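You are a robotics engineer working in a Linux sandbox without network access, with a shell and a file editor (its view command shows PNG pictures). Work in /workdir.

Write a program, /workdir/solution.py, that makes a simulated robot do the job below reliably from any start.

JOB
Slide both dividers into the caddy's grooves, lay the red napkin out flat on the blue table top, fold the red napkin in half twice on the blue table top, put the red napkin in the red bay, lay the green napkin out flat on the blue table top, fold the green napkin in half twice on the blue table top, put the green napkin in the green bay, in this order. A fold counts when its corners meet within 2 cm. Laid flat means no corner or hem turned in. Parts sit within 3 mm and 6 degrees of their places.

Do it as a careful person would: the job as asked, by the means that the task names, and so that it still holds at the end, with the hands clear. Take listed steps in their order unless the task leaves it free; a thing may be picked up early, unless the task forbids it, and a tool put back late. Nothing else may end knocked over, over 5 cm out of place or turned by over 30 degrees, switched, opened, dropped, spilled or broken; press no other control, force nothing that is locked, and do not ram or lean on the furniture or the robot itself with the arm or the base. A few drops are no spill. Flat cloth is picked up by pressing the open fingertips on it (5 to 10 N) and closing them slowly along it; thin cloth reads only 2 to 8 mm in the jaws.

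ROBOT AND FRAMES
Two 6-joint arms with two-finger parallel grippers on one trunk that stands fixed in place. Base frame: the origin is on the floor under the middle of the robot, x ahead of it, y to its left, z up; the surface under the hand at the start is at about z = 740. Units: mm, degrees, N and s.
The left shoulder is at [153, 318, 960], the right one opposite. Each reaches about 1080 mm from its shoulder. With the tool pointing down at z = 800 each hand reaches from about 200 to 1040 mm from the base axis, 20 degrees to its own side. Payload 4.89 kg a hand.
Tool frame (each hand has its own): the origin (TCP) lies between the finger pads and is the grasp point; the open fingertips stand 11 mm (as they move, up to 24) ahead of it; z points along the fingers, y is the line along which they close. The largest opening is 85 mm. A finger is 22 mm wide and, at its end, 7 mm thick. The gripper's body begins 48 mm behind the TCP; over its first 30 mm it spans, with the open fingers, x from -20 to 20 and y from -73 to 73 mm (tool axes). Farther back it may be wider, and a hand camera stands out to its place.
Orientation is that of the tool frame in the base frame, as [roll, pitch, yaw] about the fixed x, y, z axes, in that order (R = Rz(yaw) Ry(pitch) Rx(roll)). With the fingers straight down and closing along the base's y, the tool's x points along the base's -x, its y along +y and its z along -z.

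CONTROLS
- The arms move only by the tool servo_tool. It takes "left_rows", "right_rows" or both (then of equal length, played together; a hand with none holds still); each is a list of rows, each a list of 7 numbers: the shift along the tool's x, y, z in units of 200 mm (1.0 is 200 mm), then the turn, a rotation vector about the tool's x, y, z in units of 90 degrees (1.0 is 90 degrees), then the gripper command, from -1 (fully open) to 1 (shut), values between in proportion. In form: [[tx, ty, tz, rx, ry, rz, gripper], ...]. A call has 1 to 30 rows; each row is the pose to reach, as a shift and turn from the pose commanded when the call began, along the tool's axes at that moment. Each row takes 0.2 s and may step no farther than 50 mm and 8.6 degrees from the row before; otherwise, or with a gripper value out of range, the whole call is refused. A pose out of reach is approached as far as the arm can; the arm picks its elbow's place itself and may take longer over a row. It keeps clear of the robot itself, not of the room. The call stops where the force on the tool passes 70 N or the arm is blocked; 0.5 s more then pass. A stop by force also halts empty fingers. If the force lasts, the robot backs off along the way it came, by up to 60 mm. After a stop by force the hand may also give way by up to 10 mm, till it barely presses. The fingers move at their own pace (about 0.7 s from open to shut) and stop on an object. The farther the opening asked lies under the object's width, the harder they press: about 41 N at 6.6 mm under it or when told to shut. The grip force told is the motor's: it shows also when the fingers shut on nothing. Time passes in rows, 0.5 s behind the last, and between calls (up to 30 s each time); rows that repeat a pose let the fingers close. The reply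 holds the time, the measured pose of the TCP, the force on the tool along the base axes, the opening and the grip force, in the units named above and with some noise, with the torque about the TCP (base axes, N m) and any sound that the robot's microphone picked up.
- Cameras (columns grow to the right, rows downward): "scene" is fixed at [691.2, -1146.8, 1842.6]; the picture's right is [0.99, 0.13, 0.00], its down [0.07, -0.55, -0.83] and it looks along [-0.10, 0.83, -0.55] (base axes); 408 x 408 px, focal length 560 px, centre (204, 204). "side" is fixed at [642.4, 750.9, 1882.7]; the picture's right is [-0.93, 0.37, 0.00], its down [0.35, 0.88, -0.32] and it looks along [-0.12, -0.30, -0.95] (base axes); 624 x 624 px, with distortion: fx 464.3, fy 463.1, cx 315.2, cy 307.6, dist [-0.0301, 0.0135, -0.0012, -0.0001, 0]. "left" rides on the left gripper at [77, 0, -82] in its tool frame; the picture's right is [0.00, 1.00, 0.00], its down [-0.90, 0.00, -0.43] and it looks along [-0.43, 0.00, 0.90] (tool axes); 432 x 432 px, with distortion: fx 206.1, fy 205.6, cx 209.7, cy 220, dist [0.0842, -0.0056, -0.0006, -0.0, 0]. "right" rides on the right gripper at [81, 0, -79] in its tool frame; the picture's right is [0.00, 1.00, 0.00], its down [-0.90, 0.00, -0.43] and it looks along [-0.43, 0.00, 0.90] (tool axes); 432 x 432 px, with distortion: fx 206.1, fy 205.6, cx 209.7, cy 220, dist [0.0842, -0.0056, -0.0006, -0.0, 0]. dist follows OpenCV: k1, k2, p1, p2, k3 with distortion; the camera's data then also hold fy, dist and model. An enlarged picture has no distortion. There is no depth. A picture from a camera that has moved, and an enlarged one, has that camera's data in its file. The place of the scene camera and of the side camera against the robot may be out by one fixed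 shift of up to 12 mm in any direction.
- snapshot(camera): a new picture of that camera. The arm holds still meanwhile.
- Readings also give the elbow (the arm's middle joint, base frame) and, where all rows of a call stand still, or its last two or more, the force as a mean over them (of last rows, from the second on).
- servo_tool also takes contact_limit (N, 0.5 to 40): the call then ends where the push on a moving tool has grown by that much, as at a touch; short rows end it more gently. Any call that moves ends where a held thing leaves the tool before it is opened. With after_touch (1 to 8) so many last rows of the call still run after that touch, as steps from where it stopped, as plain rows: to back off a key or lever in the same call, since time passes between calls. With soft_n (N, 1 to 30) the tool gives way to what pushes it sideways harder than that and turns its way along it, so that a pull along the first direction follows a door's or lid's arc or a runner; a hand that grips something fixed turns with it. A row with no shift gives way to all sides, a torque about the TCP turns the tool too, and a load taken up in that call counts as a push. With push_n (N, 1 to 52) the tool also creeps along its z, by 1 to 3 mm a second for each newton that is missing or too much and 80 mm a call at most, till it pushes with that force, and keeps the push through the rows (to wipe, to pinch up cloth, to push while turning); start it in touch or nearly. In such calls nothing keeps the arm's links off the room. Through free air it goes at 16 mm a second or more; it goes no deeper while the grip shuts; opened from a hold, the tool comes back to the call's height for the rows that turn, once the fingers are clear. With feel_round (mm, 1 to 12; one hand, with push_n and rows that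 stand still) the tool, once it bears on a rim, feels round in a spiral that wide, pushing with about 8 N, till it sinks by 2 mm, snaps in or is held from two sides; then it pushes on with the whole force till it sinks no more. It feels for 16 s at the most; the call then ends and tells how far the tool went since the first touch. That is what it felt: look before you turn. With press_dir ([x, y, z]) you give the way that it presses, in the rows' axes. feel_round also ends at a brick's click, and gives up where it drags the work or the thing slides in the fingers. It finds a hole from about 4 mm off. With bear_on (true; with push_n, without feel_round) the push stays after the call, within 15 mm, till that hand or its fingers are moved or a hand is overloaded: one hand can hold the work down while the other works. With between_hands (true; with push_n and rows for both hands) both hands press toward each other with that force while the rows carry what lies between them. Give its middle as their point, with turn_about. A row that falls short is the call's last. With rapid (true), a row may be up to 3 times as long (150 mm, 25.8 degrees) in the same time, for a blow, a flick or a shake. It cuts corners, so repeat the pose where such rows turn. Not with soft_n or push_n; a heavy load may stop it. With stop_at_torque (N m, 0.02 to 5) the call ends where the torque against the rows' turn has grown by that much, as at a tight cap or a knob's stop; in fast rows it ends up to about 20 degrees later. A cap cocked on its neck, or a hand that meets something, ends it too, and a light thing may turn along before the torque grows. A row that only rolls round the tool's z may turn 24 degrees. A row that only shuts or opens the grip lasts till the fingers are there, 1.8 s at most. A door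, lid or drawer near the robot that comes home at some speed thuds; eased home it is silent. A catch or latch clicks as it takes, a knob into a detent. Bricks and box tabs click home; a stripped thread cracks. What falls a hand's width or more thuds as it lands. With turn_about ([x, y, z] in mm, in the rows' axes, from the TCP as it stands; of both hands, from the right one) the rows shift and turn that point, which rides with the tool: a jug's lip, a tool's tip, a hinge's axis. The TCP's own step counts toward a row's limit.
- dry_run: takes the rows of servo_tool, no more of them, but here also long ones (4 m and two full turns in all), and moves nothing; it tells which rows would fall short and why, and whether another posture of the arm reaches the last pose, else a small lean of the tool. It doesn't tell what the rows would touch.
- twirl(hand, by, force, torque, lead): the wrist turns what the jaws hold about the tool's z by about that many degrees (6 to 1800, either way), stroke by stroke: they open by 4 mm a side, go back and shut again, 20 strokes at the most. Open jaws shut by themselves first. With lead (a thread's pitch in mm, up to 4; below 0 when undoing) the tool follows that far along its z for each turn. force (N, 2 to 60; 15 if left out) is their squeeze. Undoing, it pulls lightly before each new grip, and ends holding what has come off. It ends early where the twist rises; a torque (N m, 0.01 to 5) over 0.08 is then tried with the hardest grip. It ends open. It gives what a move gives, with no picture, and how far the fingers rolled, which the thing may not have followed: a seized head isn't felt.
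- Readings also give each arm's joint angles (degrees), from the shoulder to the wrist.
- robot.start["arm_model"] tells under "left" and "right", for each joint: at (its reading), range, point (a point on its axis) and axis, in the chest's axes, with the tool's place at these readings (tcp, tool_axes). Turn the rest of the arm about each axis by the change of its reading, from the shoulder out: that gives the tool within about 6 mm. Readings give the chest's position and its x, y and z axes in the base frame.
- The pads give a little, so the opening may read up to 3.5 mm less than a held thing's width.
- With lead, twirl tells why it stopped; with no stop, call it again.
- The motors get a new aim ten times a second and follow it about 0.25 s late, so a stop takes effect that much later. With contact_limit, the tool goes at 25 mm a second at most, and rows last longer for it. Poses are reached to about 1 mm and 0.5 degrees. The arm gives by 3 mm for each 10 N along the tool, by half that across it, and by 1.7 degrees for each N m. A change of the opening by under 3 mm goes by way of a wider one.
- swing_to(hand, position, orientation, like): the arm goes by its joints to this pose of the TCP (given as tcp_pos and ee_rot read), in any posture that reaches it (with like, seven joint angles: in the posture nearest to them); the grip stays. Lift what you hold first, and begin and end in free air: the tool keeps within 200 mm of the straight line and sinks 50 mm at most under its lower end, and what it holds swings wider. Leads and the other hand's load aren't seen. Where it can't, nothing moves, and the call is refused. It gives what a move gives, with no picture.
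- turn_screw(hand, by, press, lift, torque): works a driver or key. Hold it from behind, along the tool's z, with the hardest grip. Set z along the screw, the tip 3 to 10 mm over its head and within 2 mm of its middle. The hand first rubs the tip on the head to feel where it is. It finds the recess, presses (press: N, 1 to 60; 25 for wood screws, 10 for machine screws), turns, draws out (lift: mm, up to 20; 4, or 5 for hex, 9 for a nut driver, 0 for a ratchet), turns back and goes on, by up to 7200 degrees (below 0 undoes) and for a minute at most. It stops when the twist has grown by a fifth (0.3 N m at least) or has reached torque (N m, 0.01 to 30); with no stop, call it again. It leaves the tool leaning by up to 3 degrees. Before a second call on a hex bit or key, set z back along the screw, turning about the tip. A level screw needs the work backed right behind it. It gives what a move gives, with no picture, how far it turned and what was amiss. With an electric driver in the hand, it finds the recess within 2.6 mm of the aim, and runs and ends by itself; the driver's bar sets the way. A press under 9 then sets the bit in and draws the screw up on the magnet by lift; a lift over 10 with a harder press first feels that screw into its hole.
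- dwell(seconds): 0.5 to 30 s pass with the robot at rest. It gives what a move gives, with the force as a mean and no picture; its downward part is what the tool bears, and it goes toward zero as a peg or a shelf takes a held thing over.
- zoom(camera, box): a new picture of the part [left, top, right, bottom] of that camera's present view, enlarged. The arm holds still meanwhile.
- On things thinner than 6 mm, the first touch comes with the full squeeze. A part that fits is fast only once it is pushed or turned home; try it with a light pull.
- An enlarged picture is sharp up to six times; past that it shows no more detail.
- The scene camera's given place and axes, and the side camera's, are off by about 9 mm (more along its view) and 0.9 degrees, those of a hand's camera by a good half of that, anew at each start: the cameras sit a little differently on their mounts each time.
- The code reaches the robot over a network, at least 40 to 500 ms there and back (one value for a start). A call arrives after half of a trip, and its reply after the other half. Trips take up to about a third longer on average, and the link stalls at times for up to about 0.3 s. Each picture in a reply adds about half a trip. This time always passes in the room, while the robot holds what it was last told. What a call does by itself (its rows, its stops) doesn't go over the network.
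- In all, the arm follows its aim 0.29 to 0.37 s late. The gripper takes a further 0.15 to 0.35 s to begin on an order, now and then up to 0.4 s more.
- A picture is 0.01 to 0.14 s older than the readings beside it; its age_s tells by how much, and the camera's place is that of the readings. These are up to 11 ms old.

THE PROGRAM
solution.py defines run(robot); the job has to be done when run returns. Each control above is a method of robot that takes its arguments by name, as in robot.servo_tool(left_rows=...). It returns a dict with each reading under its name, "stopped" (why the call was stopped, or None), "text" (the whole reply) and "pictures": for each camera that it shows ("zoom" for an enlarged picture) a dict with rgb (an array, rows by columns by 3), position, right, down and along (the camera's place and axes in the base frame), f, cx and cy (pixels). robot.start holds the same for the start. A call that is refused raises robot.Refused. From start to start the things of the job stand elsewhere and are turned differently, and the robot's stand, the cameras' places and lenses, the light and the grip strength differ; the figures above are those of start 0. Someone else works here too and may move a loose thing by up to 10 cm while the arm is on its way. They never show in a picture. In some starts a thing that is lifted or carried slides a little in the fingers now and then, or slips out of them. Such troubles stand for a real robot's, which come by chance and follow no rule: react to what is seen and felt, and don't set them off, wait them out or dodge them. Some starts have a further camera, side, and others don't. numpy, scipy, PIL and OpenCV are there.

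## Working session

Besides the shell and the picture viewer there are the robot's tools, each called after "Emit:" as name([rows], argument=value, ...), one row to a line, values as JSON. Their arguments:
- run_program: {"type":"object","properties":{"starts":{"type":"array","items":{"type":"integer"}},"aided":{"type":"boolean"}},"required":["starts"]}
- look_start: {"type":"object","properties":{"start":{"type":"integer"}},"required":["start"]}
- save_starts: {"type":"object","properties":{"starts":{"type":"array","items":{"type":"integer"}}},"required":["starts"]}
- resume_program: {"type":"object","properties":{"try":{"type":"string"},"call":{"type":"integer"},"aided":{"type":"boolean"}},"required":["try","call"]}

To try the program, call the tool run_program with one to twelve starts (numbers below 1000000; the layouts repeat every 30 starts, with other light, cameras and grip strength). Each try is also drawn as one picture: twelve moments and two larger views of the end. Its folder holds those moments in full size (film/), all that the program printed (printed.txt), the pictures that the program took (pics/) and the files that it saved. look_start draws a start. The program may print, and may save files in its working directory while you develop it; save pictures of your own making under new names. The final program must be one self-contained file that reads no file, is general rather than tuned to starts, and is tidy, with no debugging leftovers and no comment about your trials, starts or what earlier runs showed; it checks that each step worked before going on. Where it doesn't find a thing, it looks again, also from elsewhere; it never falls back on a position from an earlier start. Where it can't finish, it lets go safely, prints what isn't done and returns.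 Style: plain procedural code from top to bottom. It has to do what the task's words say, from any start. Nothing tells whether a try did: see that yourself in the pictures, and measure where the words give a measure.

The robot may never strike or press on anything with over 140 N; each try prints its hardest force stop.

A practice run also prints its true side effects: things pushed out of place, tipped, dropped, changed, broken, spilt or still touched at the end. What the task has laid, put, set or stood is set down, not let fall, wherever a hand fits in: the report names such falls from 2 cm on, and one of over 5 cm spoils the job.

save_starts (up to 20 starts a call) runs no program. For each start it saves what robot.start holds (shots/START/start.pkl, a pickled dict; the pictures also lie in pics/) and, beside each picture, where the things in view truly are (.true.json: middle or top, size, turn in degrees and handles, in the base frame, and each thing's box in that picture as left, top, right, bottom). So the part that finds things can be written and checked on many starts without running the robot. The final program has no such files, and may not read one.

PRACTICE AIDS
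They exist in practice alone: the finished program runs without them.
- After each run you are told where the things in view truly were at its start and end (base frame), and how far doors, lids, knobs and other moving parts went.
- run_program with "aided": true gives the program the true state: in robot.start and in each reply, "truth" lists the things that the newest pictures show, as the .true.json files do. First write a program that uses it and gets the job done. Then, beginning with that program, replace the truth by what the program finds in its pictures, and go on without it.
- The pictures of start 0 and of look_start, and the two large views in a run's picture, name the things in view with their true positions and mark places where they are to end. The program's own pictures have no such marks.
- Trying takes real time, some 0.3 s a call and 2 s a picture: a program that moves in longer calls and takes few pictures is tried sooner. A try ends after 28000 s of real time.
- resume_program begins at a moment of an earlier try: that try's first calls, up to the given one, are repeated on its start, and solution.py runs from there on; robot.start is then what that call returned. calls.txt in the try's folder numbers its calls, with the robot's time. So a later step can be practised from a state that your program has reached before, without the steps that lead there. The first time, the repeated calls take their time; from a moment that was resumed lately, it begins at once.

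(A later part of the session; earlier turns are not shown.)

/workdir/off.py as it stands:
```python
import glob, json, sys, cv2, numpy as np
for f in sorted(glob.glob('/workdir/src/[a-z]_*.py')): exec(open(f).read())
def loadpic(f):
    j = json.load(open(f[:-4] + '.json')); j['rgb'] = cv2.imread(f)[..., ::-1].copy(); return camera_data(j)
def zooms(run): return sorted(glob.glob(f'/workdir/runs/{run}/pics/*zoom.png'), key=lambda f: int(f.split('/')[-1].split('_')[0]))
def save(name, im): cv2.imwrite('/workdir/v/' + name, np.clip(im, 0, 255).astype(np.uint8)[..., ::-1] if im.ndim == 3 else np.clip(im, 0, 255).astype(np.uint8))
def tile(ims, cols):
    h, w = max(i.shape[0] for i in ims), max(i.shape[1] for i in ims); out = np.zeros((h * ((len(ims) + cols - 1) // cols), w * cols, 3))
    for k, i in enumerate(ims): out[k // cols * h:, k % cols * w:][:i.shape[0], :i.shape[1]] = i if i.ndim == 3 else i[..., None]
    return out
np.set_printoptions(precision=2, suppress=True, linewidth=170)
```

```bash
cd /workdir; cat src/i_fold.py src/dev.py e.py
```

```text
# ---------------------------------------------------------------- folding and stowing

def fold_once(colour, view):
    """Pinch the flat napkin up along its middle and lay it over. Returns a view of the strip, or None."""
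    left, right = midline(view)
    axis = heading(left - right)
    left, right = left - 14 * towards(axis), right + 14 * towards(axis)
    trace('fold 1 at', left, right)
    if not pinch({'left': spot(left, axis - 180), 'right': spot(right, axis)}, 36):
        return None
    gap, edge = norm(left - right), world['table'][0][0]
    if not carry(abreast(gap, ((left + right) / 2, 165, axis), ((edge - 30, 345), 165, 90, -25, 0)), 25):
        return None
    state('hang 1')
    if not carry(abreast(gap, ((edge - 20, 345), 30, 90, -25, 0), ((edge + 15, 345), 18, 90, -25, 0),
                         ((edge + 185, 345), 12, 90, -25, 0), ((edge + 205, 345), 9, 90, -25, 0)), 18):
        return None
    go_all(HANDS, to(opening=20, by=(0, 0, 4)), to(), to(by=(8, 0, 3)), to(by=(25, 0, 2)), to(by=(5, 0, 50)), step=8)
    park('right')
    view = look('left', colour, (480, 345), 380)
    show('strip', view); state('strip')
    return view if view and is_box(view, 90, (NAPKIN, NAPKIN / 2), 25, 25) else None


def close_on_ridge(spots, opening):
    """Shut the fingers on a ridge of cloth without pressing on the table. Returns whether they are well shut."""
    for attempt in range(5):
        if attempt:
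            lean = vec(0, (12, 0, 20, 0)[attempt - 1])
            go_all(spots, to(opening=opening), to())
            move({hand: [to(point - lean / 4, world['z'] + 3, lean=lean), to(point - lean / 2 + (0, 5 * (attempt % 2 == 0)))]
                  for hand, (point, _, _) in spots.items()}, step=3)
        for _ in range(2):
            move({hand: finger_path(place, [opening], -V.get('over', 4)) for hand, place in spots.items()})
        if not attempt: snap('ridge')
        tighten(spots, move({hand: finger_path(place, [*np.linspace(opening, 0, 4), *[0] * 6], -V.get('over', 4)) for hand, place in spots.items()}))
        trace('note', 'w%s' % [reading(hand, 'gripper_width') for hand in HANDS])
        snap('shut')
        spots = {hand: place for hand, place in spots.items() if reading(hand, 'gripper_width') > 5.8}
        if not spots:
            return True
    return False


def fold_again(colour, view):
    """Gather the strip up across its middle and draw it over the table's edge. Returns a view of the packet, or None."""
    left, right = midline(view)
    middle, axis, gap = (left + right) / 2, heading(left - right) % 360, 127
    trace('fold 2 at', left, right)
    spots = {'left': spot(middle + gap / 2 * towards(axis), axis - 180), 'right': spot(middle - gap / 2 * towards(axis), axis)}
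    wide, narrow = V.get('w2', (84, 24))
    if move(abreast(gap + 40, (middle, 160, axis))) or not hover(spots, wide):
        return None
    sweep(spots, wide, narrow); state('gathered')
    close_on_ridge(spots, narrow); state('shut')
    free = NAPKIN / 2 - wide / 2 + 6
    if not carry(abreast(gap, (middle, free + 37, axis)), 20):
        return None
    state('hang')
    swing = [(middle + (vec(400, 290) - middle) * part, 150, axis + (90 - axis) * part) for part in np.arange(1, 10) / 9]
    edge = world['table'][0][0]
    if not carry(abreast(gap, *swing, ((edge - 17, 290), 140, 90, -25, 0), ((edge - 17, 290), 20, 90, -25, 0)), 20):
        return None
    lean = V.get('end lean', 0)
    if not carry(abreast(gap, ((edge + 11, 290), 13, 90, -25, 0), ((edge + 71, 290), 10, 90, -25, 0),
                         ((edge + free + 55, 290), 8, 90, lean, 0), ((edge + free + 75, 290), 6, 90, lean, 0)), 15):
        return None
    state('laid')
    go_all(HANDS, to(opening=40, by=(0, 0, 3)), to(), to(), to(by=(0, 0, 30)), to(by=(0, 0, 50)), step=10)
    park('right')
    view = look('left', colour, (480, 290), 260)
    show('packet', view); state('packet')
    return view if view and is_box(view, 0, (NAPKIN / 2, NAPKIN / 2), 50, 50) else None


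def overhang(view, corner):
    """Press on the packet and slide it till its open corner is at this point, beyond the table's edge."""
    middle, axis, sizes = view['box']
    offset = vec(55, -60)
    point = middle + (offset[0] - sizes[0] / 2) * towards(axis) + (offset[1] + sizes[1] / 2) * towards(axis + 90)
    spots = {'left': spot(point, axis)}
    if not hover(spots, 64):
        return False
    depth = press(spots, 64)['left']
    go('left', *finger_path(spots['left'], [64], depth))
    go('left', *finger_path(spot(corner + offset + (45, -20), 0), [64], depth), *finger_path(spot(corner + offset, 0), [64], depth), step=14)
    return not go('left', to(), to(by=(0, 0, 15)), to(by=(0, 0, 50)), step=15)


def clamp(point):
    """With the hand lying low beside the table, shut the fingers on the packet's corner from above and below."""
    z, inward = world['z'], towards(-45)
    lean = V.get('clamp lean', 65) * inward
    if go('left', to(z=z + 170, opening=80), to(point - 130 * inward, z + 150, 45, (0, 0)), to(z=z + 80, lean=lean),
          to(point - 75 * inward, z - 10)):
        return False
    snap('beside', ['left'])
    go('left', to(point - 15 * inward), step=15)
    settle('left', within=1.0)
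    go('left', to(point), step=8, contact_limit=10)
    snap('about', ['left'])
    tighten(['left'], go('left', to(point, z + 2, opening=40), to(opening=20), to(opening=0), to(), to(), to(), step=5))
    state('clamped'); snap('clamped', ['left'])
    trace('note', 's%s' % reading('left', 'gripper_width'))
    return holds_cloth('left', least=1.5)


def stow(colour, view):
    """Take the folded napkin by its four corners and lay it in its bay."""
    z, inward, bite = world['z'], towards(-45), V.get('bite', 32)
    point, length = vec(world['table'][0][0] - 16, 590), NAPKIN / 2 * np.sqrt(2) - bite
    if not overhang(view, point - bite * inward):
        return False
    state('shoved'); show('edge', look('left', colour, point + 60 * inward, 260))
    if not clamp(point):
        return False
    arc = [to(point + length * (1 - np.cos(np.radians(pitch))) * inward, z + length * np.sin(np.radians(pitch)), lean=(90 - pitch) * inward)
           for pitch in (25, 45, 65)]
    if not carry({'left': [*arc, to(point + length * inward, z + length + 70, lean=(0, 0))]}, 25):
        return False
    state('hang')
    turn = wrap(world['caddy'][3], -90, 180)
    far = bay_middle(world['caddy'], colour)[:2] + 103 * towards(turn - 45)
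    way = [to(far - back * length * towards(turn - 45), z + 8 + height * length, turn + 45)
           for back, height in ((0, 1.35), (0, 1.35), (0, 1), (0.19, 0.9), (0.43, 0.7), (0.67, 0.45), (0.86, 0.24), (0.97, 0.08), (1, 0.02))]
    if not (carry({'left': [to((far[0], 330)), *way[:2]]}, 30) and carry({'left': way[2:]}, 15)):
        return False
    state('in')
    go('left', to(opening=22), to(), to(), to(by=(0, 0, 30)), step=8)
    go('left', to(opening=36, by=(0, 0, 20)), to(by=(0, 0, 80)))
    show('bay', look('left', colour, bay_middle(world['caddy'], colour)[:2], 260)); state('bay')
    return True


import time, pickle, os, re
T0 = time.time()
V = {}
_play = play
class Timeout(Exception): pass
def play(paths, **options):
    if world['reply']['clock'] > V.get('cap', 1e9): raise Timeout()
    r = _play(paths, **options)
    if r and 'as was asked' not in r:
        log('   STOP', round(world['reply']['clock'], 1), r, '|', ' | '.join(l for l in world['reply']['text'].split('\n') if 'reach' in l or 'stops so far' in l)[:300])
    return r
_photo = photo
PICS = []
def photo(hand, points=None):
    p = _photo(hand, points)
    PICS.append(p); return p
def begin(robot):
    world['robot'] = robot; world['reply'] = robot.start
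    if 'left_tcp_pos' not in world['reply']: world['reply'] = robot.dwell(seconds=0.5)
    for h in HANDS:
        take_stock(h)
        if aim[h][6] < 12: aim[h][6] = 0
        note_camera(h, robot.start['pictures'].get(h) or robot.snapshot(camera=h)['pictures'][h])
_log = open('log.txt', 'w')
def log(*a): print(*a, file=_log, flush=True)
np.set_printoptions(precision=1, suppress=True, linewidth=200, legacy='1.25')
def things(name): return [t for t in world['reply'].get('truth', []) if t['name'] == name]
def nap():
    t = things(V.get('colour', 'red') + ' napkin')
    return (np.array(t[0]['own_corners']).astype(int).tolist(), t[0]['lies_open'], t[0]['top_z']) if t else None
def trace(tag, *a):
    log(round(world['reply']['clock']), f'[{round(time.time()-T0)}]', tag, *[np.round(v, 2) if isinstance(v, (float, np.ndarray)) else v for v in a])
    if tag in ('divider', 'probe'): log('      truth', [(t['centre'], t['yaw'], t.get('tilt')) for t in things('divider')])
    if tag in ('carried', 'shut'): log('      ', nap())
SHOWN = []
def show(tag, view):
    world['reply'] = world['robot'].dwell(seconds=0.5)
    SHOWN.append(tag); name = f'{len(SHOWN):02d}_{tag}'
    pickle.dump(dict(picture=PICS[-1], colour=V.get('colour'), truth=nap(), world={k: v for k, v in world.items() if k not in ('robot', 'reply', 'empty caddy')}, box=view and (view['origin'], view['places'][-1, -1]), aim=dict(aim)), open(name + '.pkl', 'wb'))
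    trace('VIEW ' + name, view and round(view['area'], 2), view and [(c['tip'].round().tolist(), round(c['inward']), round(c['score'], 2)) for c in find_corners(view)]); log('      ', nap())
def restore(path):
    d = pickle.load(open('/workdir/runs/' + path, 'rb')); world.update(d['world']); V['colour'] = d['colour']; return d
def run_number(): return int(re.findall(r'start(\d+)', os.getcwd())[-1])
def peek(tag, centre, size=110, hand='left'):
    show(tag, look(hand, V['colour'], centre, size, aim[hand][3])); print(tag, nap())
def spread_of():
    t = nap()
    if not t: return None
    c = np.array(t[0], float); d = norm(c[:, None] - c[None])
    return np.sort(d[np.triu_indices(4, 1)]).round().tolist(), t[1], t[2]
def state(tag): log('STATE', round(world['reply']['clock']), tag, *((nap()[0], spread_of()[0][-1], nap()[2]) if nap() else ()), [reading(h, 'gripper_width') for h in HANDS if aim[h][6] < 5])
SNAPS = []
def snap(tag, hands=HANDS):
    for h in hands:
        p = _photo(h, [aim[h][:3] + vec(i, j, k) for i in (-35, 35) for j in (-35, 35) for k in (-5, 45)])
        SNAPS.append(tag); cv2.imwrite(f'snap{len(SNAPS):02d}_{tag}_{h[0]}.png', p['rgb'][..., ::-1])
def dump(colour):
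    put_down(); view = find_napkin(colour)
    if view and pinch({'left': spot(view['middle'], 0)}, 60):
        go('left', to(z=1090), to(bay_middle(world['caddy'], colour)[:2]), to(z=790), to(opening=30), to(), to(z=950))
def run(robot):
    begin(robot); n = run_number(); V['cap'] = 1000; V['tries'] = 2
    ok = find_bearings(); trace('bearings', ok, world['caddy'], world['table'].tolist())
    try:
        home = []
        for c in SIDE:
            ok = fit_divider(c, home); trace('fitted', c, ok); home += [c] * ok
        for k, colour in enumerate(SIDE):
            V['colour'] = colour
            V['grab'] = ((45, 18), (52, 18), (62, 22))[n % 3] if k else (62, 22); V['twice'] = k and n // 3 % 2
            V['end lean'] = 0; V['w2'] = (84, 24); V['clamp lean'] = (65, 55)[n % 2]; V['bite'] = (32, 40, 26)[n // 2 % 3]; V['iron'] = (2, 0)[n // 6 % 2]
            log('VARIANT', V)
            view = lay_flat(colour)
            view = view and fold_once(colour, view)
            view = view and fold_again(colour, view)
            if not (view and stow(colour, view)) and not k: dump(colour)
            V['grab'] = (62, 22)
    except Timeout: print('cap')
```

```bash
cd /workdir; cat src/f_cloth.py src/b_camera.py
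```

```text
# ---------------------------------------------------------------- seeing a napkin

NAPKIN, CHECK = 300, 11.5  # the side of a napkin and of one of its checks


def cloth_view(picture, colour, low, high, step=1.0):
    """A top view of the table with the mask and the outline of one napkin, or None if it is not there."""
    view = top_view(picture, low, high, world['z'] + 1, step)
    view['seen'] &= (view['pixels'][..., 1] < picture['fingers']) & on_table(view['places'], 2)
    view['seen'] &= cv2.remap(caddy_pixels(picture, 3), view['pixels'], None, cv2.INTER_NEAREST) == 0
    tint = felt_colour(view['rgb'], colour) * view['seen']
    dyed = ndimage.binary_opening(tint > 0.2, np.ones((int(4 / step), int(4 / step))))
    if dyed.sum() * step ** 2 < 500:
        return None
    mask = ((warmth(view) > 0.09) | (tint > 0.25)) & (tint > -0.25) & view['seen']
    mask &= ndimage.distance_transform_edt(~dyed) * step < 19
    mask = ndimage.binary_opening(ndimage.binary_fill_holes(ndimage.binary_closing(mask)))
    view['picture'] = picture
    view['mask'] = mask = largest(mask)
    view['ink'] = -np.log(view['rgb'][..., 1 if colour == 'red' else 0] + 10)
    view['area'] = mask.sum() * step ** 2 / NAPKIN ** 2
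    view['middle'] = view['places'][mask].mean(0)
    border = ndimage.gaussian_filter1d(outline(mask)[:, ::-1] * step + view['origin'], 1 / step, axis=0, mode='wrap')
    run = vec(0, np.cumsum(norm(np.diff(border, axis=0))))
    view['outline'] = np.stack([np.interp(np.arange(0, run[-1]), run, border[:, k]) for k in (0, 1)], 1)
    return view


def look(hand, colour, centre, size, yaw=0):
    """Look at a square of the table from above."""
    height = max(size / 1.1, 240)
    place = vec(centre) + (77 - 0.19 * height) * towards(yaw)
    go(hand, to(z=max(aim[hand][2], world['z'] + 100)), to(place, world['z'] + height - 106, yaw, (0, 0), 85))
    picture = photo(hand, square(centre, size, world['z']))
    return cloth_view(picture, colour, vec(centre) - size * 0.6, vec(centre) + size * 0.6)


def height_of(pictures, points):
    """How high the cloth lies over these points of the table, by matching its checks in two pictures."""
    heights, matches = np.arange(0, 20, 0.5), []
    greys = [cv2.GaussianBlur(picture['rgb'].astype(np.float32).mean(-1), (0, 0), 1) for picture in pictures]
    for height in heights:
        places = np.column_stack([points, np.full(len(points), world['z'] + height)])
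        shades = [ndimage.map_coordinates(grey, project(picture, places).T[::-1], order=1) for grey, picture in zip(greys, pictures)]
        matches.append(np.corrcoef(shades)[0, 1])
    return heights[np.argmax(matches)]


def fit_line(points):
    middle = points.mean(0)
    direction = np.linalg.svd(points - middle, full_matrices=False)[2][0]
    return middle, direction * np.sign(direction @ (points[-1] - points[0]))


def meeting_point(view, index, steps):
    """Where the outline's two straight stretches on either side of a point would meet, and their two directions."""
    border = view['outline']
    (p, one), (q, other) = (fit_line(border[(index + way * steps) % len(border)]) for way in (1, -1))
    if abs(cross(one, other)) < 0.75:
        return None, None
    return p + one * cross(q - p, other) / cross(one, other), np.array([one, other])


def hem_corner(view, near):
    """The corner that two long hems make about the point near, and by how much the cloth ends short of it."""
    tip, hems = meeting_point(view, np.argmin(norm(view['outline'] - near)), np.arange(38, 88))
    if tip is None:
        return None
    return dict(tip=tip, inward=heading(hems.sum(0)), short=norm(view['outline'] - tip).min())


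def hem_lengths(view, corner):
    """How far the outline runs straight on from a corner, on its right and on its left."""
    lengths = []
    for turn in (-45, 45):
        offsets = view['outline'] - corner['tip']
        index = np.argmin(norm(offsets - 12 * towards(corner['inward'] + turn)))
        way = np.sign(norm(offsets[(index + 5) % len(offsets)]) - norm(offsets[index - 5]))
        run = offsets[(index + int(way or 1) * np.arange(280)) % len(offsets)]
        bent = [abs(cross(unit(run[k] - run[0]), run[:k] - run[0])).max() > 2 + k / 60 for k in range(10, 280, 3)]
        lengths.append(norm(run[10 + 3 * np.argmax(bent + [True]) - 3]))
    return vec(lengths)


def match_checks(view, tip, hems):
    """How well the three by three checks at a tip match those at a napkin's corner."""
    first, second = np.meshgrid(*[(np.arange(12) + 0.5) / 4] * 2, indexing='ij')
    matches = []
    for sizes in np.dstack(np.meshgrid(*[CHECK * vec(0.78, 0.89, 1, 1.1)] * 2)).reshape(-1, 2, 1):
        ink = sample(view, view['ink'], tip + np.dstack([first, second]) @ (hems * sizes))
        for odd in ((0, 0), (0, 1), (1, 0), (1, 1)):
            pattern = (first.astype(int) + odd[0]) % 2 + (second.astype(int) + odd[1]) % 2
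            matches.append(np.corrcoef(ink.ravel(), pattern.ravel())[0, 1])
    return max(matches)


def find_corners(view):
    """The napkin's own corners that lie free on the table, the surest first."""
    border = view['outline']
    before, after = np.roll(border, 12, 0) - border, np.roll(border, -12, 0) - border
    sense = np.sign(cross(border, np.roll(border, -1, 0)).sum())
    angles = np.degrees(np.arctan2(cross(after, before) * sense, (before * after).sum(1))) % 360
    corners = []
    for index in np.flatnonzero((angles == ndimage.minimum_filter1d(angles, 15, mode='wrap')) & (angles < 130)):
        fits = []
        for reach in (16, 30):
            tip, hems = meeting_point(view, index, np.arange(3, reach))
            if tip is not None and norm(tip - border[index]) < 6:
                fits.append(dict(tip=tip, inward=heading(hems.sum(0)), score=match_checks(view, tip, hems)))
        corners += sorted(fits, key=lambda fit: -fit['score'])[:1]
    return sorted((corner for corner in corners if corner['score'] > 0.6), key=lambda corner: -corner['score'])


def fit_box(view, axis):
    """The napkin's outline as a box: its middle, its heading near axis, and its sizes along and across that."""
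    axis = wrap(cv2.minAreaRect(view['outline'].astype(np.float32))[2], axis - 45, 90)
    axes = np.array([towards(axis), towards(axis + 90)])
    low, high = np.percentile(view['outline'] @ axes.T, [10, 90], axis=0)
    return (low + high) / 2 @ axes, axis, high - low


def midline(view):
    """The two ends of the line that parts a flat napkin or a strip in half, the one to the box's left first."""
    ends = []
    middle, axis, sizes = view['box']
    along, across = towards(axis), towards(axis + 90)
    ahead, aside = (view['outline'] - middle) @ along, (view['outline'] - middle) @ across
    for side in (1, -1):
        near = (side * aside > sizes[1] / 2 - 75) & (side * aside < sizes[1] / 2 - 25)
        half = (np.median(ahead[near & (ahead > 0)]) + np.median(ahead[near & (ahead < 0)])) / 2
        ends.append(middle + half * along + np.median(aside[(abs(ahead - half) < 20) & (side * aside > 0)]) * across)
    return ends


# ---------------------------------------------------------------- cameras

def project(picture, points):
    local = (np.asarray(points, float) - picture['position']) @ picture['axes']
    return local[..., :2] / np.maximum(local[..., 2:], 1e-3) * picture['f'] + picture['centre']


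def corrected(picture, error):
    """The picture with its camera shifted and turned by the error of the mount."""
    return dict(picture, position=picture['position'] + picture['axes'] @ error[:3],
                axes=picture['axes'] @ Rotation.from_rotvec(error[3:], degrees=True).as_matrix())


def camera_data(shot):
    return dict(rgb=np.ascontiguousarray(shot['rgb']), position=vec(shot['position']), f=shot['f'],
                axes=np.array([shot['right'], shot['down'], shot['along']], float).T, centre=vec(shot['cx'], shot['cy']) - 0.5)


def note_camera(hand, shot):
    """Keep the hand camera's data in the tool's frame."""
    place, axes = measured_pose(hand)
    camera = camera_data(shot)
    world['camera', hand] = dict(camera, position=axes.T @ (camera['position'] - place), axes=axes.T @ camera['axes'])
    world['error', hand] = np.zeros(6)


def photo(hand, points=None):
    """An enlarged picture of the hand camera that takes in these points, or else its whole view."""
    camera = world['camera', hand]
    width = len(camera['rgb'])
    box = [0, 0, width, width]
    place, axes = measured_pose(hand)
    if points is not None:
        pixels = np.clip(project(camera, (np.asarray(points) - place) @ axes), 0, width)
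        half = np.clip(np.ptp(pixels, axis=0).max() / 2 + 4, 30, width / 2)
        middle = np.clip((pixels.min(0) + pixels.max(0)) / 2, half, width - half)
        box = [int(v) for v in vec(middle - half, middle + half)]
    shot = world['robot'].zoom(camera=hand, box=box)['pictures']['zoom']
    picture = corrected(camera_data(shot), world['error', hand])
    picture['fingers'] = project(picture, place + axes @ vec(15, 0, TIP - tip_rise(aim[hand][6])))[1]
    return picture


def square(centre, size, z):
    return [vec(vec(centre) + size / 2 * vec(i, j), z) for i in (-1, 1) for j in (-1, 1)]


def on_plane(picture, pixels, z):
    """Where the rays through these pixels meet the level plane at height z."""
    flat = (np.asarray(pixels, float) - picture['centre']) / picture['f']
    rays = flat @ picture['axes'][:, :2].T + picture['axes'][:, 2]
    return picture['position'][:2] + rays[..., :2] * (z - picture['position'][2]) / rays[..., 2:]


def top_view(picture, low, high, z, step=1.0):
    """The picture redrawn from straight above on the plane at height z; rows run along x."""
    x, y = np.meshgrid(np.arange(low[0], high[0], step), np.arange(low[1], high[1], step), indexing='ij')
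    pixels = project(picture, np.stack([x, y, np.full(x.shape, z)], -1)).astype(np.float32)
    rgb = cv2.remap(picture['rgb'].astype(np.float32), pixels[..., 0], pixels[..., 1], cv2.INTER_LINEAR,
                    borderMode=cv2.BORDER_REPLICATE)
    seen = ((pixels >= 0) & (pixels <= len(picture['rgb']) - 1)).all(-1)
    return dict(rgb=rgb, seen=seen, origin=vec(low), step=step, places=np.stack([x, y], -1), pixels=pixels)


def sample(view, layer, points):
    index = (np.asarray(points) - view['origin']) / view['step']
    return ndimage.map_coordinates(layer, [index[..., 0], index[..., 1]], order=1, mode='nearest')


def largest(mask):
    labels, count = ndimage.label(mask)
    return labels == 1 + np.argmax(np.bincount(labels.ravel(), minlength=2)[1:]) if count else mask


def outline(mask):
    """The outer border of a mask as (column, row) pairs."""
    borders = cv2.findContours(mask.astype(np.uint8), cv2.RETR_EXTERNAL, cv2.CHAIN_APPROX_NONE)[0]
    return max(borders, key=len)[:, 0].astype(float)
```

```bash
cd /workdir; echo; cat /tmp/h.py; nproc; cat views.py seq.py st.py brief.py
```

```text
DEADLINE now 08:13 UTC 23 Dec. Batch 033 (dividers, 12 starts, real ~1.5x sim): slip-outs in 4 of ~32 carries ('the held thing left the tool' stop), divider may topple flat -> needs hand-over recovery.
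Divider pivots in jaws (<6 N at one end) -> 12 deg trap. Held/seated divider hides felt inner edges -> measure caddy with empty hand above the middle. 
import sys; sys.argv=['x']; __name__='m'; exec(open('/workdir/views.py').read())
ims=[]
for f in ('runs/048_start28/13_heap.pkl','runs/048_start28/01_heap.pkl'):
    d=load(f); v=cloth_view(d['picture'],d['colour'],*d['box']); c=first_corner(v); print(c)
    mid=(v['outline'].min(0)+v['outline'].max(0))/2; half=140; step=0.32
    im=np.ascontiguousarray(np.clip(top_view(d['picture'],mid-half,mid+half,741,step)['rgb'],0,255).astype(np.uint8))
    P=lambda p: tuple(int(k) for k in ((p[:2]-mid+half)/step)[::-1])
    u=towards(c['inward']); n=towards(c['inward']+90)
    for (a,b),col in (((62,22),(0,0,255)),((45,18),(255,0,255))):
        p=c['tip']+a*towards(c['inward']-45)+b*towards(c['inward']+45)
        for s in (1,-1): cv2.polylines(im,[np.array([P(p+s*i*u+j*n) for i,j in ((18,11),(25,11),(25,-11),(18,-11))])],True,col,1)
    for i,p in enumerate(np.array(d['truth'][0],float)): cv2.circle(im,P(p),5,(0,255,255),2); cv2.putText(im,str(i),P(p+(-4,4,0)),0,0.8,(0,0,200),2)
    ims.append(im[:870,:870])
save('a.png',tile(ims,2))
2
"""views.py run tag [cols] [half]: top views of the saved VIEW moments with truth corners (cyan) and found ones (yellow)."""
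exec(open('/workdir/off.py').read()); import pickle, re
def load(f):
    d = pickle.load(open(f, 'rb')); world.update(d['world']); return d
def files(run, tag): return sorted(glob.glob(f'/workdir/runs/{run}_start*/*_{tag}.pkl'), key=lambda f: (int(re.findall(r'start(\d+)', f)[0]), f))
def draw(f, half=210, px=400):
    d = load(f); c = np.array(d['truth'][0], float) if d['truth'] else np.zeros((0, 3))
    mid = (d['box'][0] + d['box'][1]) / 2 if d['box'] else c[:, :2].mean(0); step = 2 * half / px
    v = cloth_view(d['picture'], d['colour'], mid - half, mid + half)
    if v and 'bay' not in f: mid = (v['outline'].min(0) + v['outline'].max(0)) / 2
    if 'bay' in f: mid = bay_middle(world['caddy'], d['colour'])[:2]
    im = np.ascontiguousarray(np.clip(top_view(d['picture'], mid - half, mid + half, 747 if 'bay' in f else 741, step)['rgb'], 0, 255).astype(np.uint8)[:px, :px])
    P = lambda p: tuple(int(k) for k in ((p[:2] - mid + half) / step)[::-1])
    for i, p in enumerate(c): cv2.circle(im, P(p), 3, (0, 255, 255), 1); cv2.putText(im, str(i), P(p + (-4, 4, 0)), 0, 0.45, (0, 0, 200), 1)
    for k in (find_corners(v) if v and 'bay' not in f else []): cv2.line(im, P(k['tip']), P(k['tip'] - 12 * towards(k['inward'])), (255, 255, 0), 1); cv2.putText(im, '%d' % (k['score'] * 100), P(k['tip'] - 22 * towards(k['inward']) + (4, -8)), 0, 0.4, (255, 255, 0), 1)
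    cv2.putText(im, re.findall(r'start(\d+)', f)[0] + ' ' + f.split('/')[-1][:-4] + (' %.2f' % v['area'] if v else ''), (3, 13), 0, 0.45, (255, 255, 255), 1)
    return im
if __name__ == '__main__':
    a = sys.argv; save('a.png', tile([draw(f, int(a[4]) if len(a) > 4 else 210, int(a[5]) if len(a) > 5 else 400) for t in a[2].split(',') for f in files(a[1], t)], int(a[3]) if len(a) > 3 else 4))
"""seq.py cols half px run:start:names ... : chosen VIEW moments"""
import sys; A=sys.argv[:]; sys.argv=['x']; __name__='m'; exec(open('/workdir/views.py').read())
ims=[]
for a in A[4:]:
    run,s,names=a.split(':')
    for n in names.split(','): ims+=[draw(f,int(A[2]),int(A[3])) for f in sorted(glob.glob(f'/workdir/runs/{run}_start{s}/*{n}*.pkl'))]
save('a.png',tile(ims,int(A[1])))
import sys,re,glob,numpy as np
starts=sys.argv[2:] or sorted((int(d.split('start')[1]) for d in glob.glob(f'/workdir/runs/{sys.argv[1]}_start*')))
for s in starts:
    for l in open(f'/workdir/runs/{sys.argv[1]}_start{s}/log.txt'):
        if l.startswith('VARIANT'): v=eval(l[8:]); head=f"#{s}{v['colour'][0]} "+str({k:v[k] for k in v if k not in('cap','tries','colour','tri','grab')})
        m=re.match(r'STATE (\d+) (.*?) (\[\[.*\]\]) ([\d.]+) ([\d.]+) (.*)',l)
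        if m:
            if head: print(head); head=None
            c=np.array(eval(m[3])); c[:,2]-=741
            print('  %-8s'%m[2], ' '.join('%3d,%3d,%-3d'%tuple(p) for p in c), m[4] if float(m[4])<200 else '', m[6])
import sys,re,glob,numpy as np
starts=sys.argv[2:] or sorted((int(d.split('start')[1]) for d in glob.glob(f'/workdir/runs/{sys.argv[1]}_start*')))
for s in starts:
    on=False; out=[]
    L=open(f'/workdir/runs/{sys.argv[1]}_start{s}/log.txt').read().split('\n')
    for i,l in enumerate(L):
        if l.startswith('VARIANT'): on=True; out.append(f'\n#{s}'+re.findall(r"'colour': '(\w)",l)[0]); continue
        if not on: continue
        m=re.match(r'(\d+) \[\d+\] (.*)',l)
        if 'STOP' in l: out.append('STOP:'+('slip' if 'left the tool' in l else 'force' if 'force on' in l else 'reach '+''.join((re.findall(r'(\w+) hand out.*?\(row \d+: ([^(;]*)',l)+[('?',)])[0])[:30] if 'reach' in l else l[:60]))
        st=re.match(r'STATE \d+ (strip|packet|bay) (\[\[.*\]\]) ([\d.]+)',l)
        if st:
            c=np.array(eval(st[2])); d=np.sort(np.linalg.norm(c[:,None]-c,axis=2)[np.triu_indices(4,1)])
            out.append('<%d,%d>'%(d[0],d[1]) if st[1]=='strip' else '<<%d>>'%d[-1])
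        if not m: continue
        t=m[2]
        if t.startswith('VIEW'):
            n=t.split()[1]
            if 'corner' not in n: out.append(('\n     ' if 'heap' in n and not out[-1].startswith('\n') else '')+n[:7]+(f'@{m[1]}' if 'heap' in n or 'strip' in n else '')+':'+t.split()[2].lstrip('0'))
        elif t.startswith('corner'): out.append('c%s'%(round(float(re.findall(r"'short': ([\d.]+)",t)[0])) if 'short' in t else 'None'))
        elif t.startswith('uncurl'): out.append('U'+t.split()[1])
        elif t.startswith('rubbed'): out.append('R')
        elif t.startswith('note'): out.append(t[5:])
        elif t.startswith('shut'):
            w=[x.split(', ')[2] for x in re.findall(r'\((.*?)\)',t)]
            if float(w[0])<15: out.append('p'+'/'.join(w))
        elif t.startswith('put down'): out.append('PUT')
    print(' '.join(out)[1:])
```

```bash
cd /workdir; diff src_048/h_napkin.py src/h_napkin.py | grep '^<' | head -90; diff src_048/g_handle.py src/g_handle.py | grep '^<'; cat src/d_table.py; ls runs | tail -30 | tr '\n' ' '
```

```text
<         along, inside, opening = V['grab'][min(attempt, 1)] if corner['hems'][0] > 50 else (28, 28, 30)
<         trace('note', f'g{along}/{opening}')
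<         if not pinch({'left': spot(point, wrist_yaw('left', point, corner['inward'] + 90))}, opening) or not trail('left'):
<         if corner['hems'].min() > 42 and norm(corner['tip'] - aim['left'][:2]) > 310:
<             return dict(corner, gap=norm(vec(NAPKIN - along, NAPKIN - inside)) - 78 - opening / 4)
<         go('left', to(opening=40), to(), to(z=world['z'] + 130))
<     for x, y, height in V['tri']:
<         if not carry({hand: [to((x, y + side * half), z + height)] for hand, side in (('left', 1), ('right', -1))}, 30):
<         way = ((-45, 320, -25), (-40, 130, -25), (50, 90, -20), (275, 60, 0), (305, 35, 0), (322, 20, 0), (322, 6, 0))
<         way = ((415, 320, 0), (410, 275, 0), (300, 225, 0), (130, 40, 0), (95, 20, 0), (95, 6, 0))
<     smooth_out({'left': towards(turn), 'right': towards(-turn)}, 50)
<     return bool(apex) and pinch({'left': corner_spot('left', apex, 67)}, 42) and lay_out(196, far=True)
<     spots = {'left': corner_spot('left', left, 67), 'right': corner_spot('right', right, 67)}
<     return pinch(spots, 42) and lay_out(202, far)
<     hinge = corner['tip'] + max(corner['short'], 20) * inward
<     go('left', to(z=z + 5 - tip_rise(44)), step=8)
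<     go('left', to(hinge + inward, z + 5, opening=0), to(), to(), to(), step=2)
< def rub_out(corner):
<     """Push the cloth inward over a corner that is tucked under, so that it comes out, and draw it back."""
<     place = spot(corner['tip'] + max(50, corner['short'] * 2) * inward, wrist_yaw('left', corner['tip'], corner['inward'] - 90))
<     if hover({'left': place}, 10):
<         go('left', *finger_path(place, [10], 1.5), step=4)
<         go('left', to(by=vec(60 * inward, 0)), to(by=vec(-65 * inward, 0)), to(by=(0, 0, 30)), step=8)
<     trace('rubbed')
<     near, inward = corner['tip'], corner['inward']
<         if not corner or corner['short'] > 42 or corner['short'] < 9 or attempt == tries:
<         if not uncurl(corner):
<             rub_out(corner)
<         trailing = [mend_corner(colour, corner, 2) for corner in box_corners(view, *turns[0])]
<         if square and all(mend_corner(colour, corner, 0) for corner in box_corners(view, *turns[1])):
<         put_down()
< def sweep(spots, opening, end):
<     """Press the open fingertips on the cloth with about 7 N and close them along it. Returns why they stopped."""
<     depth = {hand: 2.5 + np.clip((7 - reading(hand, 'force')[2]) / 2.5, -4, 2) for hand in spots}
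< def smooth_out(slides, opening=48, pull=0):
<         move({hand: [to(by=vec(pull * slide, 0))] for hand, slide in slides.items()}, step=4)
< def trail(hand):
<     start, end = (vec(410, 240), vec(690, 510)) if hand == 'left' else (vec(720, 260), vec(410, 440))
<     yaw = -45 + V.get('twist', 0) if hand == 'left' else 60
<     lift = [to(z=max(aim[hand][2], z + 160)), to(clear, z + 400, lean=(0, 0)), to(start, z + 390, yaw), *[to()] * 4]
<     lay = [to(start + part * (end - start), z + height) for part, height in ((0.02, 345), (0.86, 40), (1, 6))]
<         trail(lifted[0])
<         go(lifted[0], to(opening=40), to(), to(), to(z=max(aim[lifted[0]][2], world['z'] + 130)))
# ---------------------------------------------------------------- the table

AREA = vec(250, -250), vec(1000, 950)  # what is searched in front of the robot


def warmth(view):
    """About 0 on the blue table, 0.2 on white cloth and 0.4 on wood, whatever the camera's colour cast."""
    red, green, blue = np.moveaxis(cv2.GaussianBlur(view['rgb'], (0, 0), 0.6) + 3, -1, 0)
    warm = (red - blue) / (red + blue) + 0.15 * np.clip((red - 240) / 15, 0, 1)
    lit = view['seen'] & (green > 0.4 * np.median(green[view['seen']])) & (green < 1.35 * blue)
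    bluest = np.percentile(warm[lit], 10)
    return warm - np.median(warm[lit & (warm < bluest + 0.08)])


def on_table(places, margin=0):
    return ((places > world['table'][0] + margin) & (places < world['table'][1] - margin)).all(-1)


def park(hand):
    side = 1 if hand == 'left' else -1
    go(hand, to(z=max(aim[hand][2], world['z'] + 130), lean=(0, 0)))
    go(hand, to((440, 130 + 480 * side), world['z'] + 320, 0, (0, 0)))


def survey(attempt=0):
    """A top view of the whole table with the left camera. Notes its edges and the caddy, and returns it, or None."""
    if aim['right'][1] > -300:
        park('right')
    place = vec(520, 350) + [(0, 0), (-30, -110), (-30, 110)][attempt % 3]
    go('left', to(z=max(aim['left'][2], world['z'] + 260)), to(place, world['z'] + 480, 0, (0, 0), 85))
    picture = photo('left')
    view = top_view(picture, *AREA, world['z'], 3.0)
    view['picture'] = picture
    view['bare'] = largest(ndimage.binary_opening((warmth(view) < 0.09) & view['seen'], iterations=2))
    if view['bare'].sum() * view['step'] ** 2 < 100000:
        return None
    world['table'] = np.percentile(view['places'][view['bare']], [0.1, 99.9], axis=0)
    caddy = spot_caddy(view)
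    if 'caddy' not in world and caddy is not None:
        world['caddy'] = caddy
    return view


def find_bearings():
    """Measure the table, the caddy and both hand cameras."""
    world['z'] = 740.0
    for attempt in range(3):
        world.pop('caddy', None)
        if survey(attempt) is not None and 'caddy' in world and calibrate('left'):
            park('left')
            done = calibrate('right')
            park('right')
            if done and check_caddy():
                world['empty caddy'] = caddy_view()
                return True
    return False


047_start18 047_start19 047_start20 047_start21 047_start22 047_start23 048_start24 048_start25 048_start26 048_start27 048_start28 048_start29 048_start30 048_start31 048_start32 048_start33 048_start34 048_start35 049_start36 049_start37 049_start38 049_start39 049_start40 049_start41 049_start42 049_start43 049_start44 049_start45 049_start46 049_start47 
```

```bash
cd /workdir; sed -i "s/for i,p in enumerate(np.array(d\['truth'\]\[0\],float)):/for i,p in enumerate(np.array(d['truth'][0] if d['truth'] else [],float)):/" /tmp/h.py; python3 /tmp/h.py && echo ok; cat runs/049_start41/calls.txt | head -3; ls runs/049_start41 runs/048_start24 | head -80; grep -h "STATE" runs/049_start41/log.txt | head -20
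```

```text
{'tip': array([689.49, 562.68]), 'inward': np.float64(51.627562466103214), 'score': np.float64(0.85063488937154), 'hems': array([98.15, 80.99])}
{'tip': array([433.09, 593.3 ]), 'inward': np.float64(32.11272283615858), 'score': np.float64(0.9235534016846693), 'hems': array([75.42, 57.7 ])}
ok
1 1.6 s servo_tool
2 4.2 s servo_tool
3 6.5 s servo_tool
runs/048_start24:
01_heap.pkl
02_kite.pkl
03_triangle.pkl
04_laid.pkl
05_corner.pkl
06_corner.pkl
07_corner.pkl
08_corner.pkl
09_flat.pkl
10_strip.pkl
11_packet.pkl
12_bay.pkl
13_heap.pkl
14_kite.pkl
15_heap.pkl
16_kite.pkl
17_kite.pkl
18_kite.pkl
19_kite.pkl
calls.txt
film
film.png
log.txt
pics
printed.txt
snap01_ridge_l.png
snap02_ridge_r.png
snap03_shut_l.png
snap04_shut_r.png
snap05_before_l.png
snap06_under_l.png
snap07_scooped_l.png
solution.py

runs/049_start41:
01_heap.pkl
02_kite.pkl
03_triangle.pkl
04_laid.pkl
05_corner.pkl
06_corner.pkl
07_side.pkl
08_corner.pkl
09_side.pkl
10_corner.pkl
11_corner.pkl
12_corner.pkl
13_flat.pkl
14_strip.pkl
15_packet.pkl
16_edge.pkl
17_heap.pkl
18_kite.pkl
19_heap.pkl
calls.txt
film
film.png
log.txt
pics
printed.txt
snap01_ridge_l.png
snap02_ridge_r.png
snap03_shut_l.png
snap04_shut_r.png
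snap05_beside_l.png
snap06_about_l.png
snap07_clamped_l.png
solution.py
STATE 353 hang 1 [[296, 195, 766], [294, 490, 769], [293, 493, 771], [272, 199, 773]] 298.0 918.0 [2.3, 2.3]
STATE 372 strip [[386, 193, 741], [386, 494, 741], [386, 498, 741], [388, 198, 748]] 305.0 750.0 []
STATE 388 gathered [[387, 224, 741], [385, 463, 741], [385, 467, 741], [389, 230, 748]] 243.0 770.0 []
STATE 395 shut [[386, 225, 741], [385, 463, 741], [385, 467, 741], [388, 230, 748]] 242.0 773.0 [3.7, 2.7]
STATE 398 hang [[386, 346, 764], [388, 352, 767], [385, 352, 768], [387, 338, 772]] 15.0 918.0 [3.7, 2.7]
STATE 408 laid [[386, 365, 743], [388, 365, 742], [387, 366, 741], [390, 363, 750]] 10.0 774.0 [3.7, 2.7]
STATE 421 packet [[386, 365, 744], [388, 365, 742], [387, 366, 741], [391, 363, 751]] 11.0 751.0 []
STATE 432 shoved [[300, 603, 718], [301, 601, 717], [301, 602, 716], [294, 601, 733]] 18.0 751.0 []
STATE 448 clamped [[299, 603, 718], [301, 601, 717], [302, 602, 715], [299, 589, 744]] 32.0 752.0 [1.1]
```

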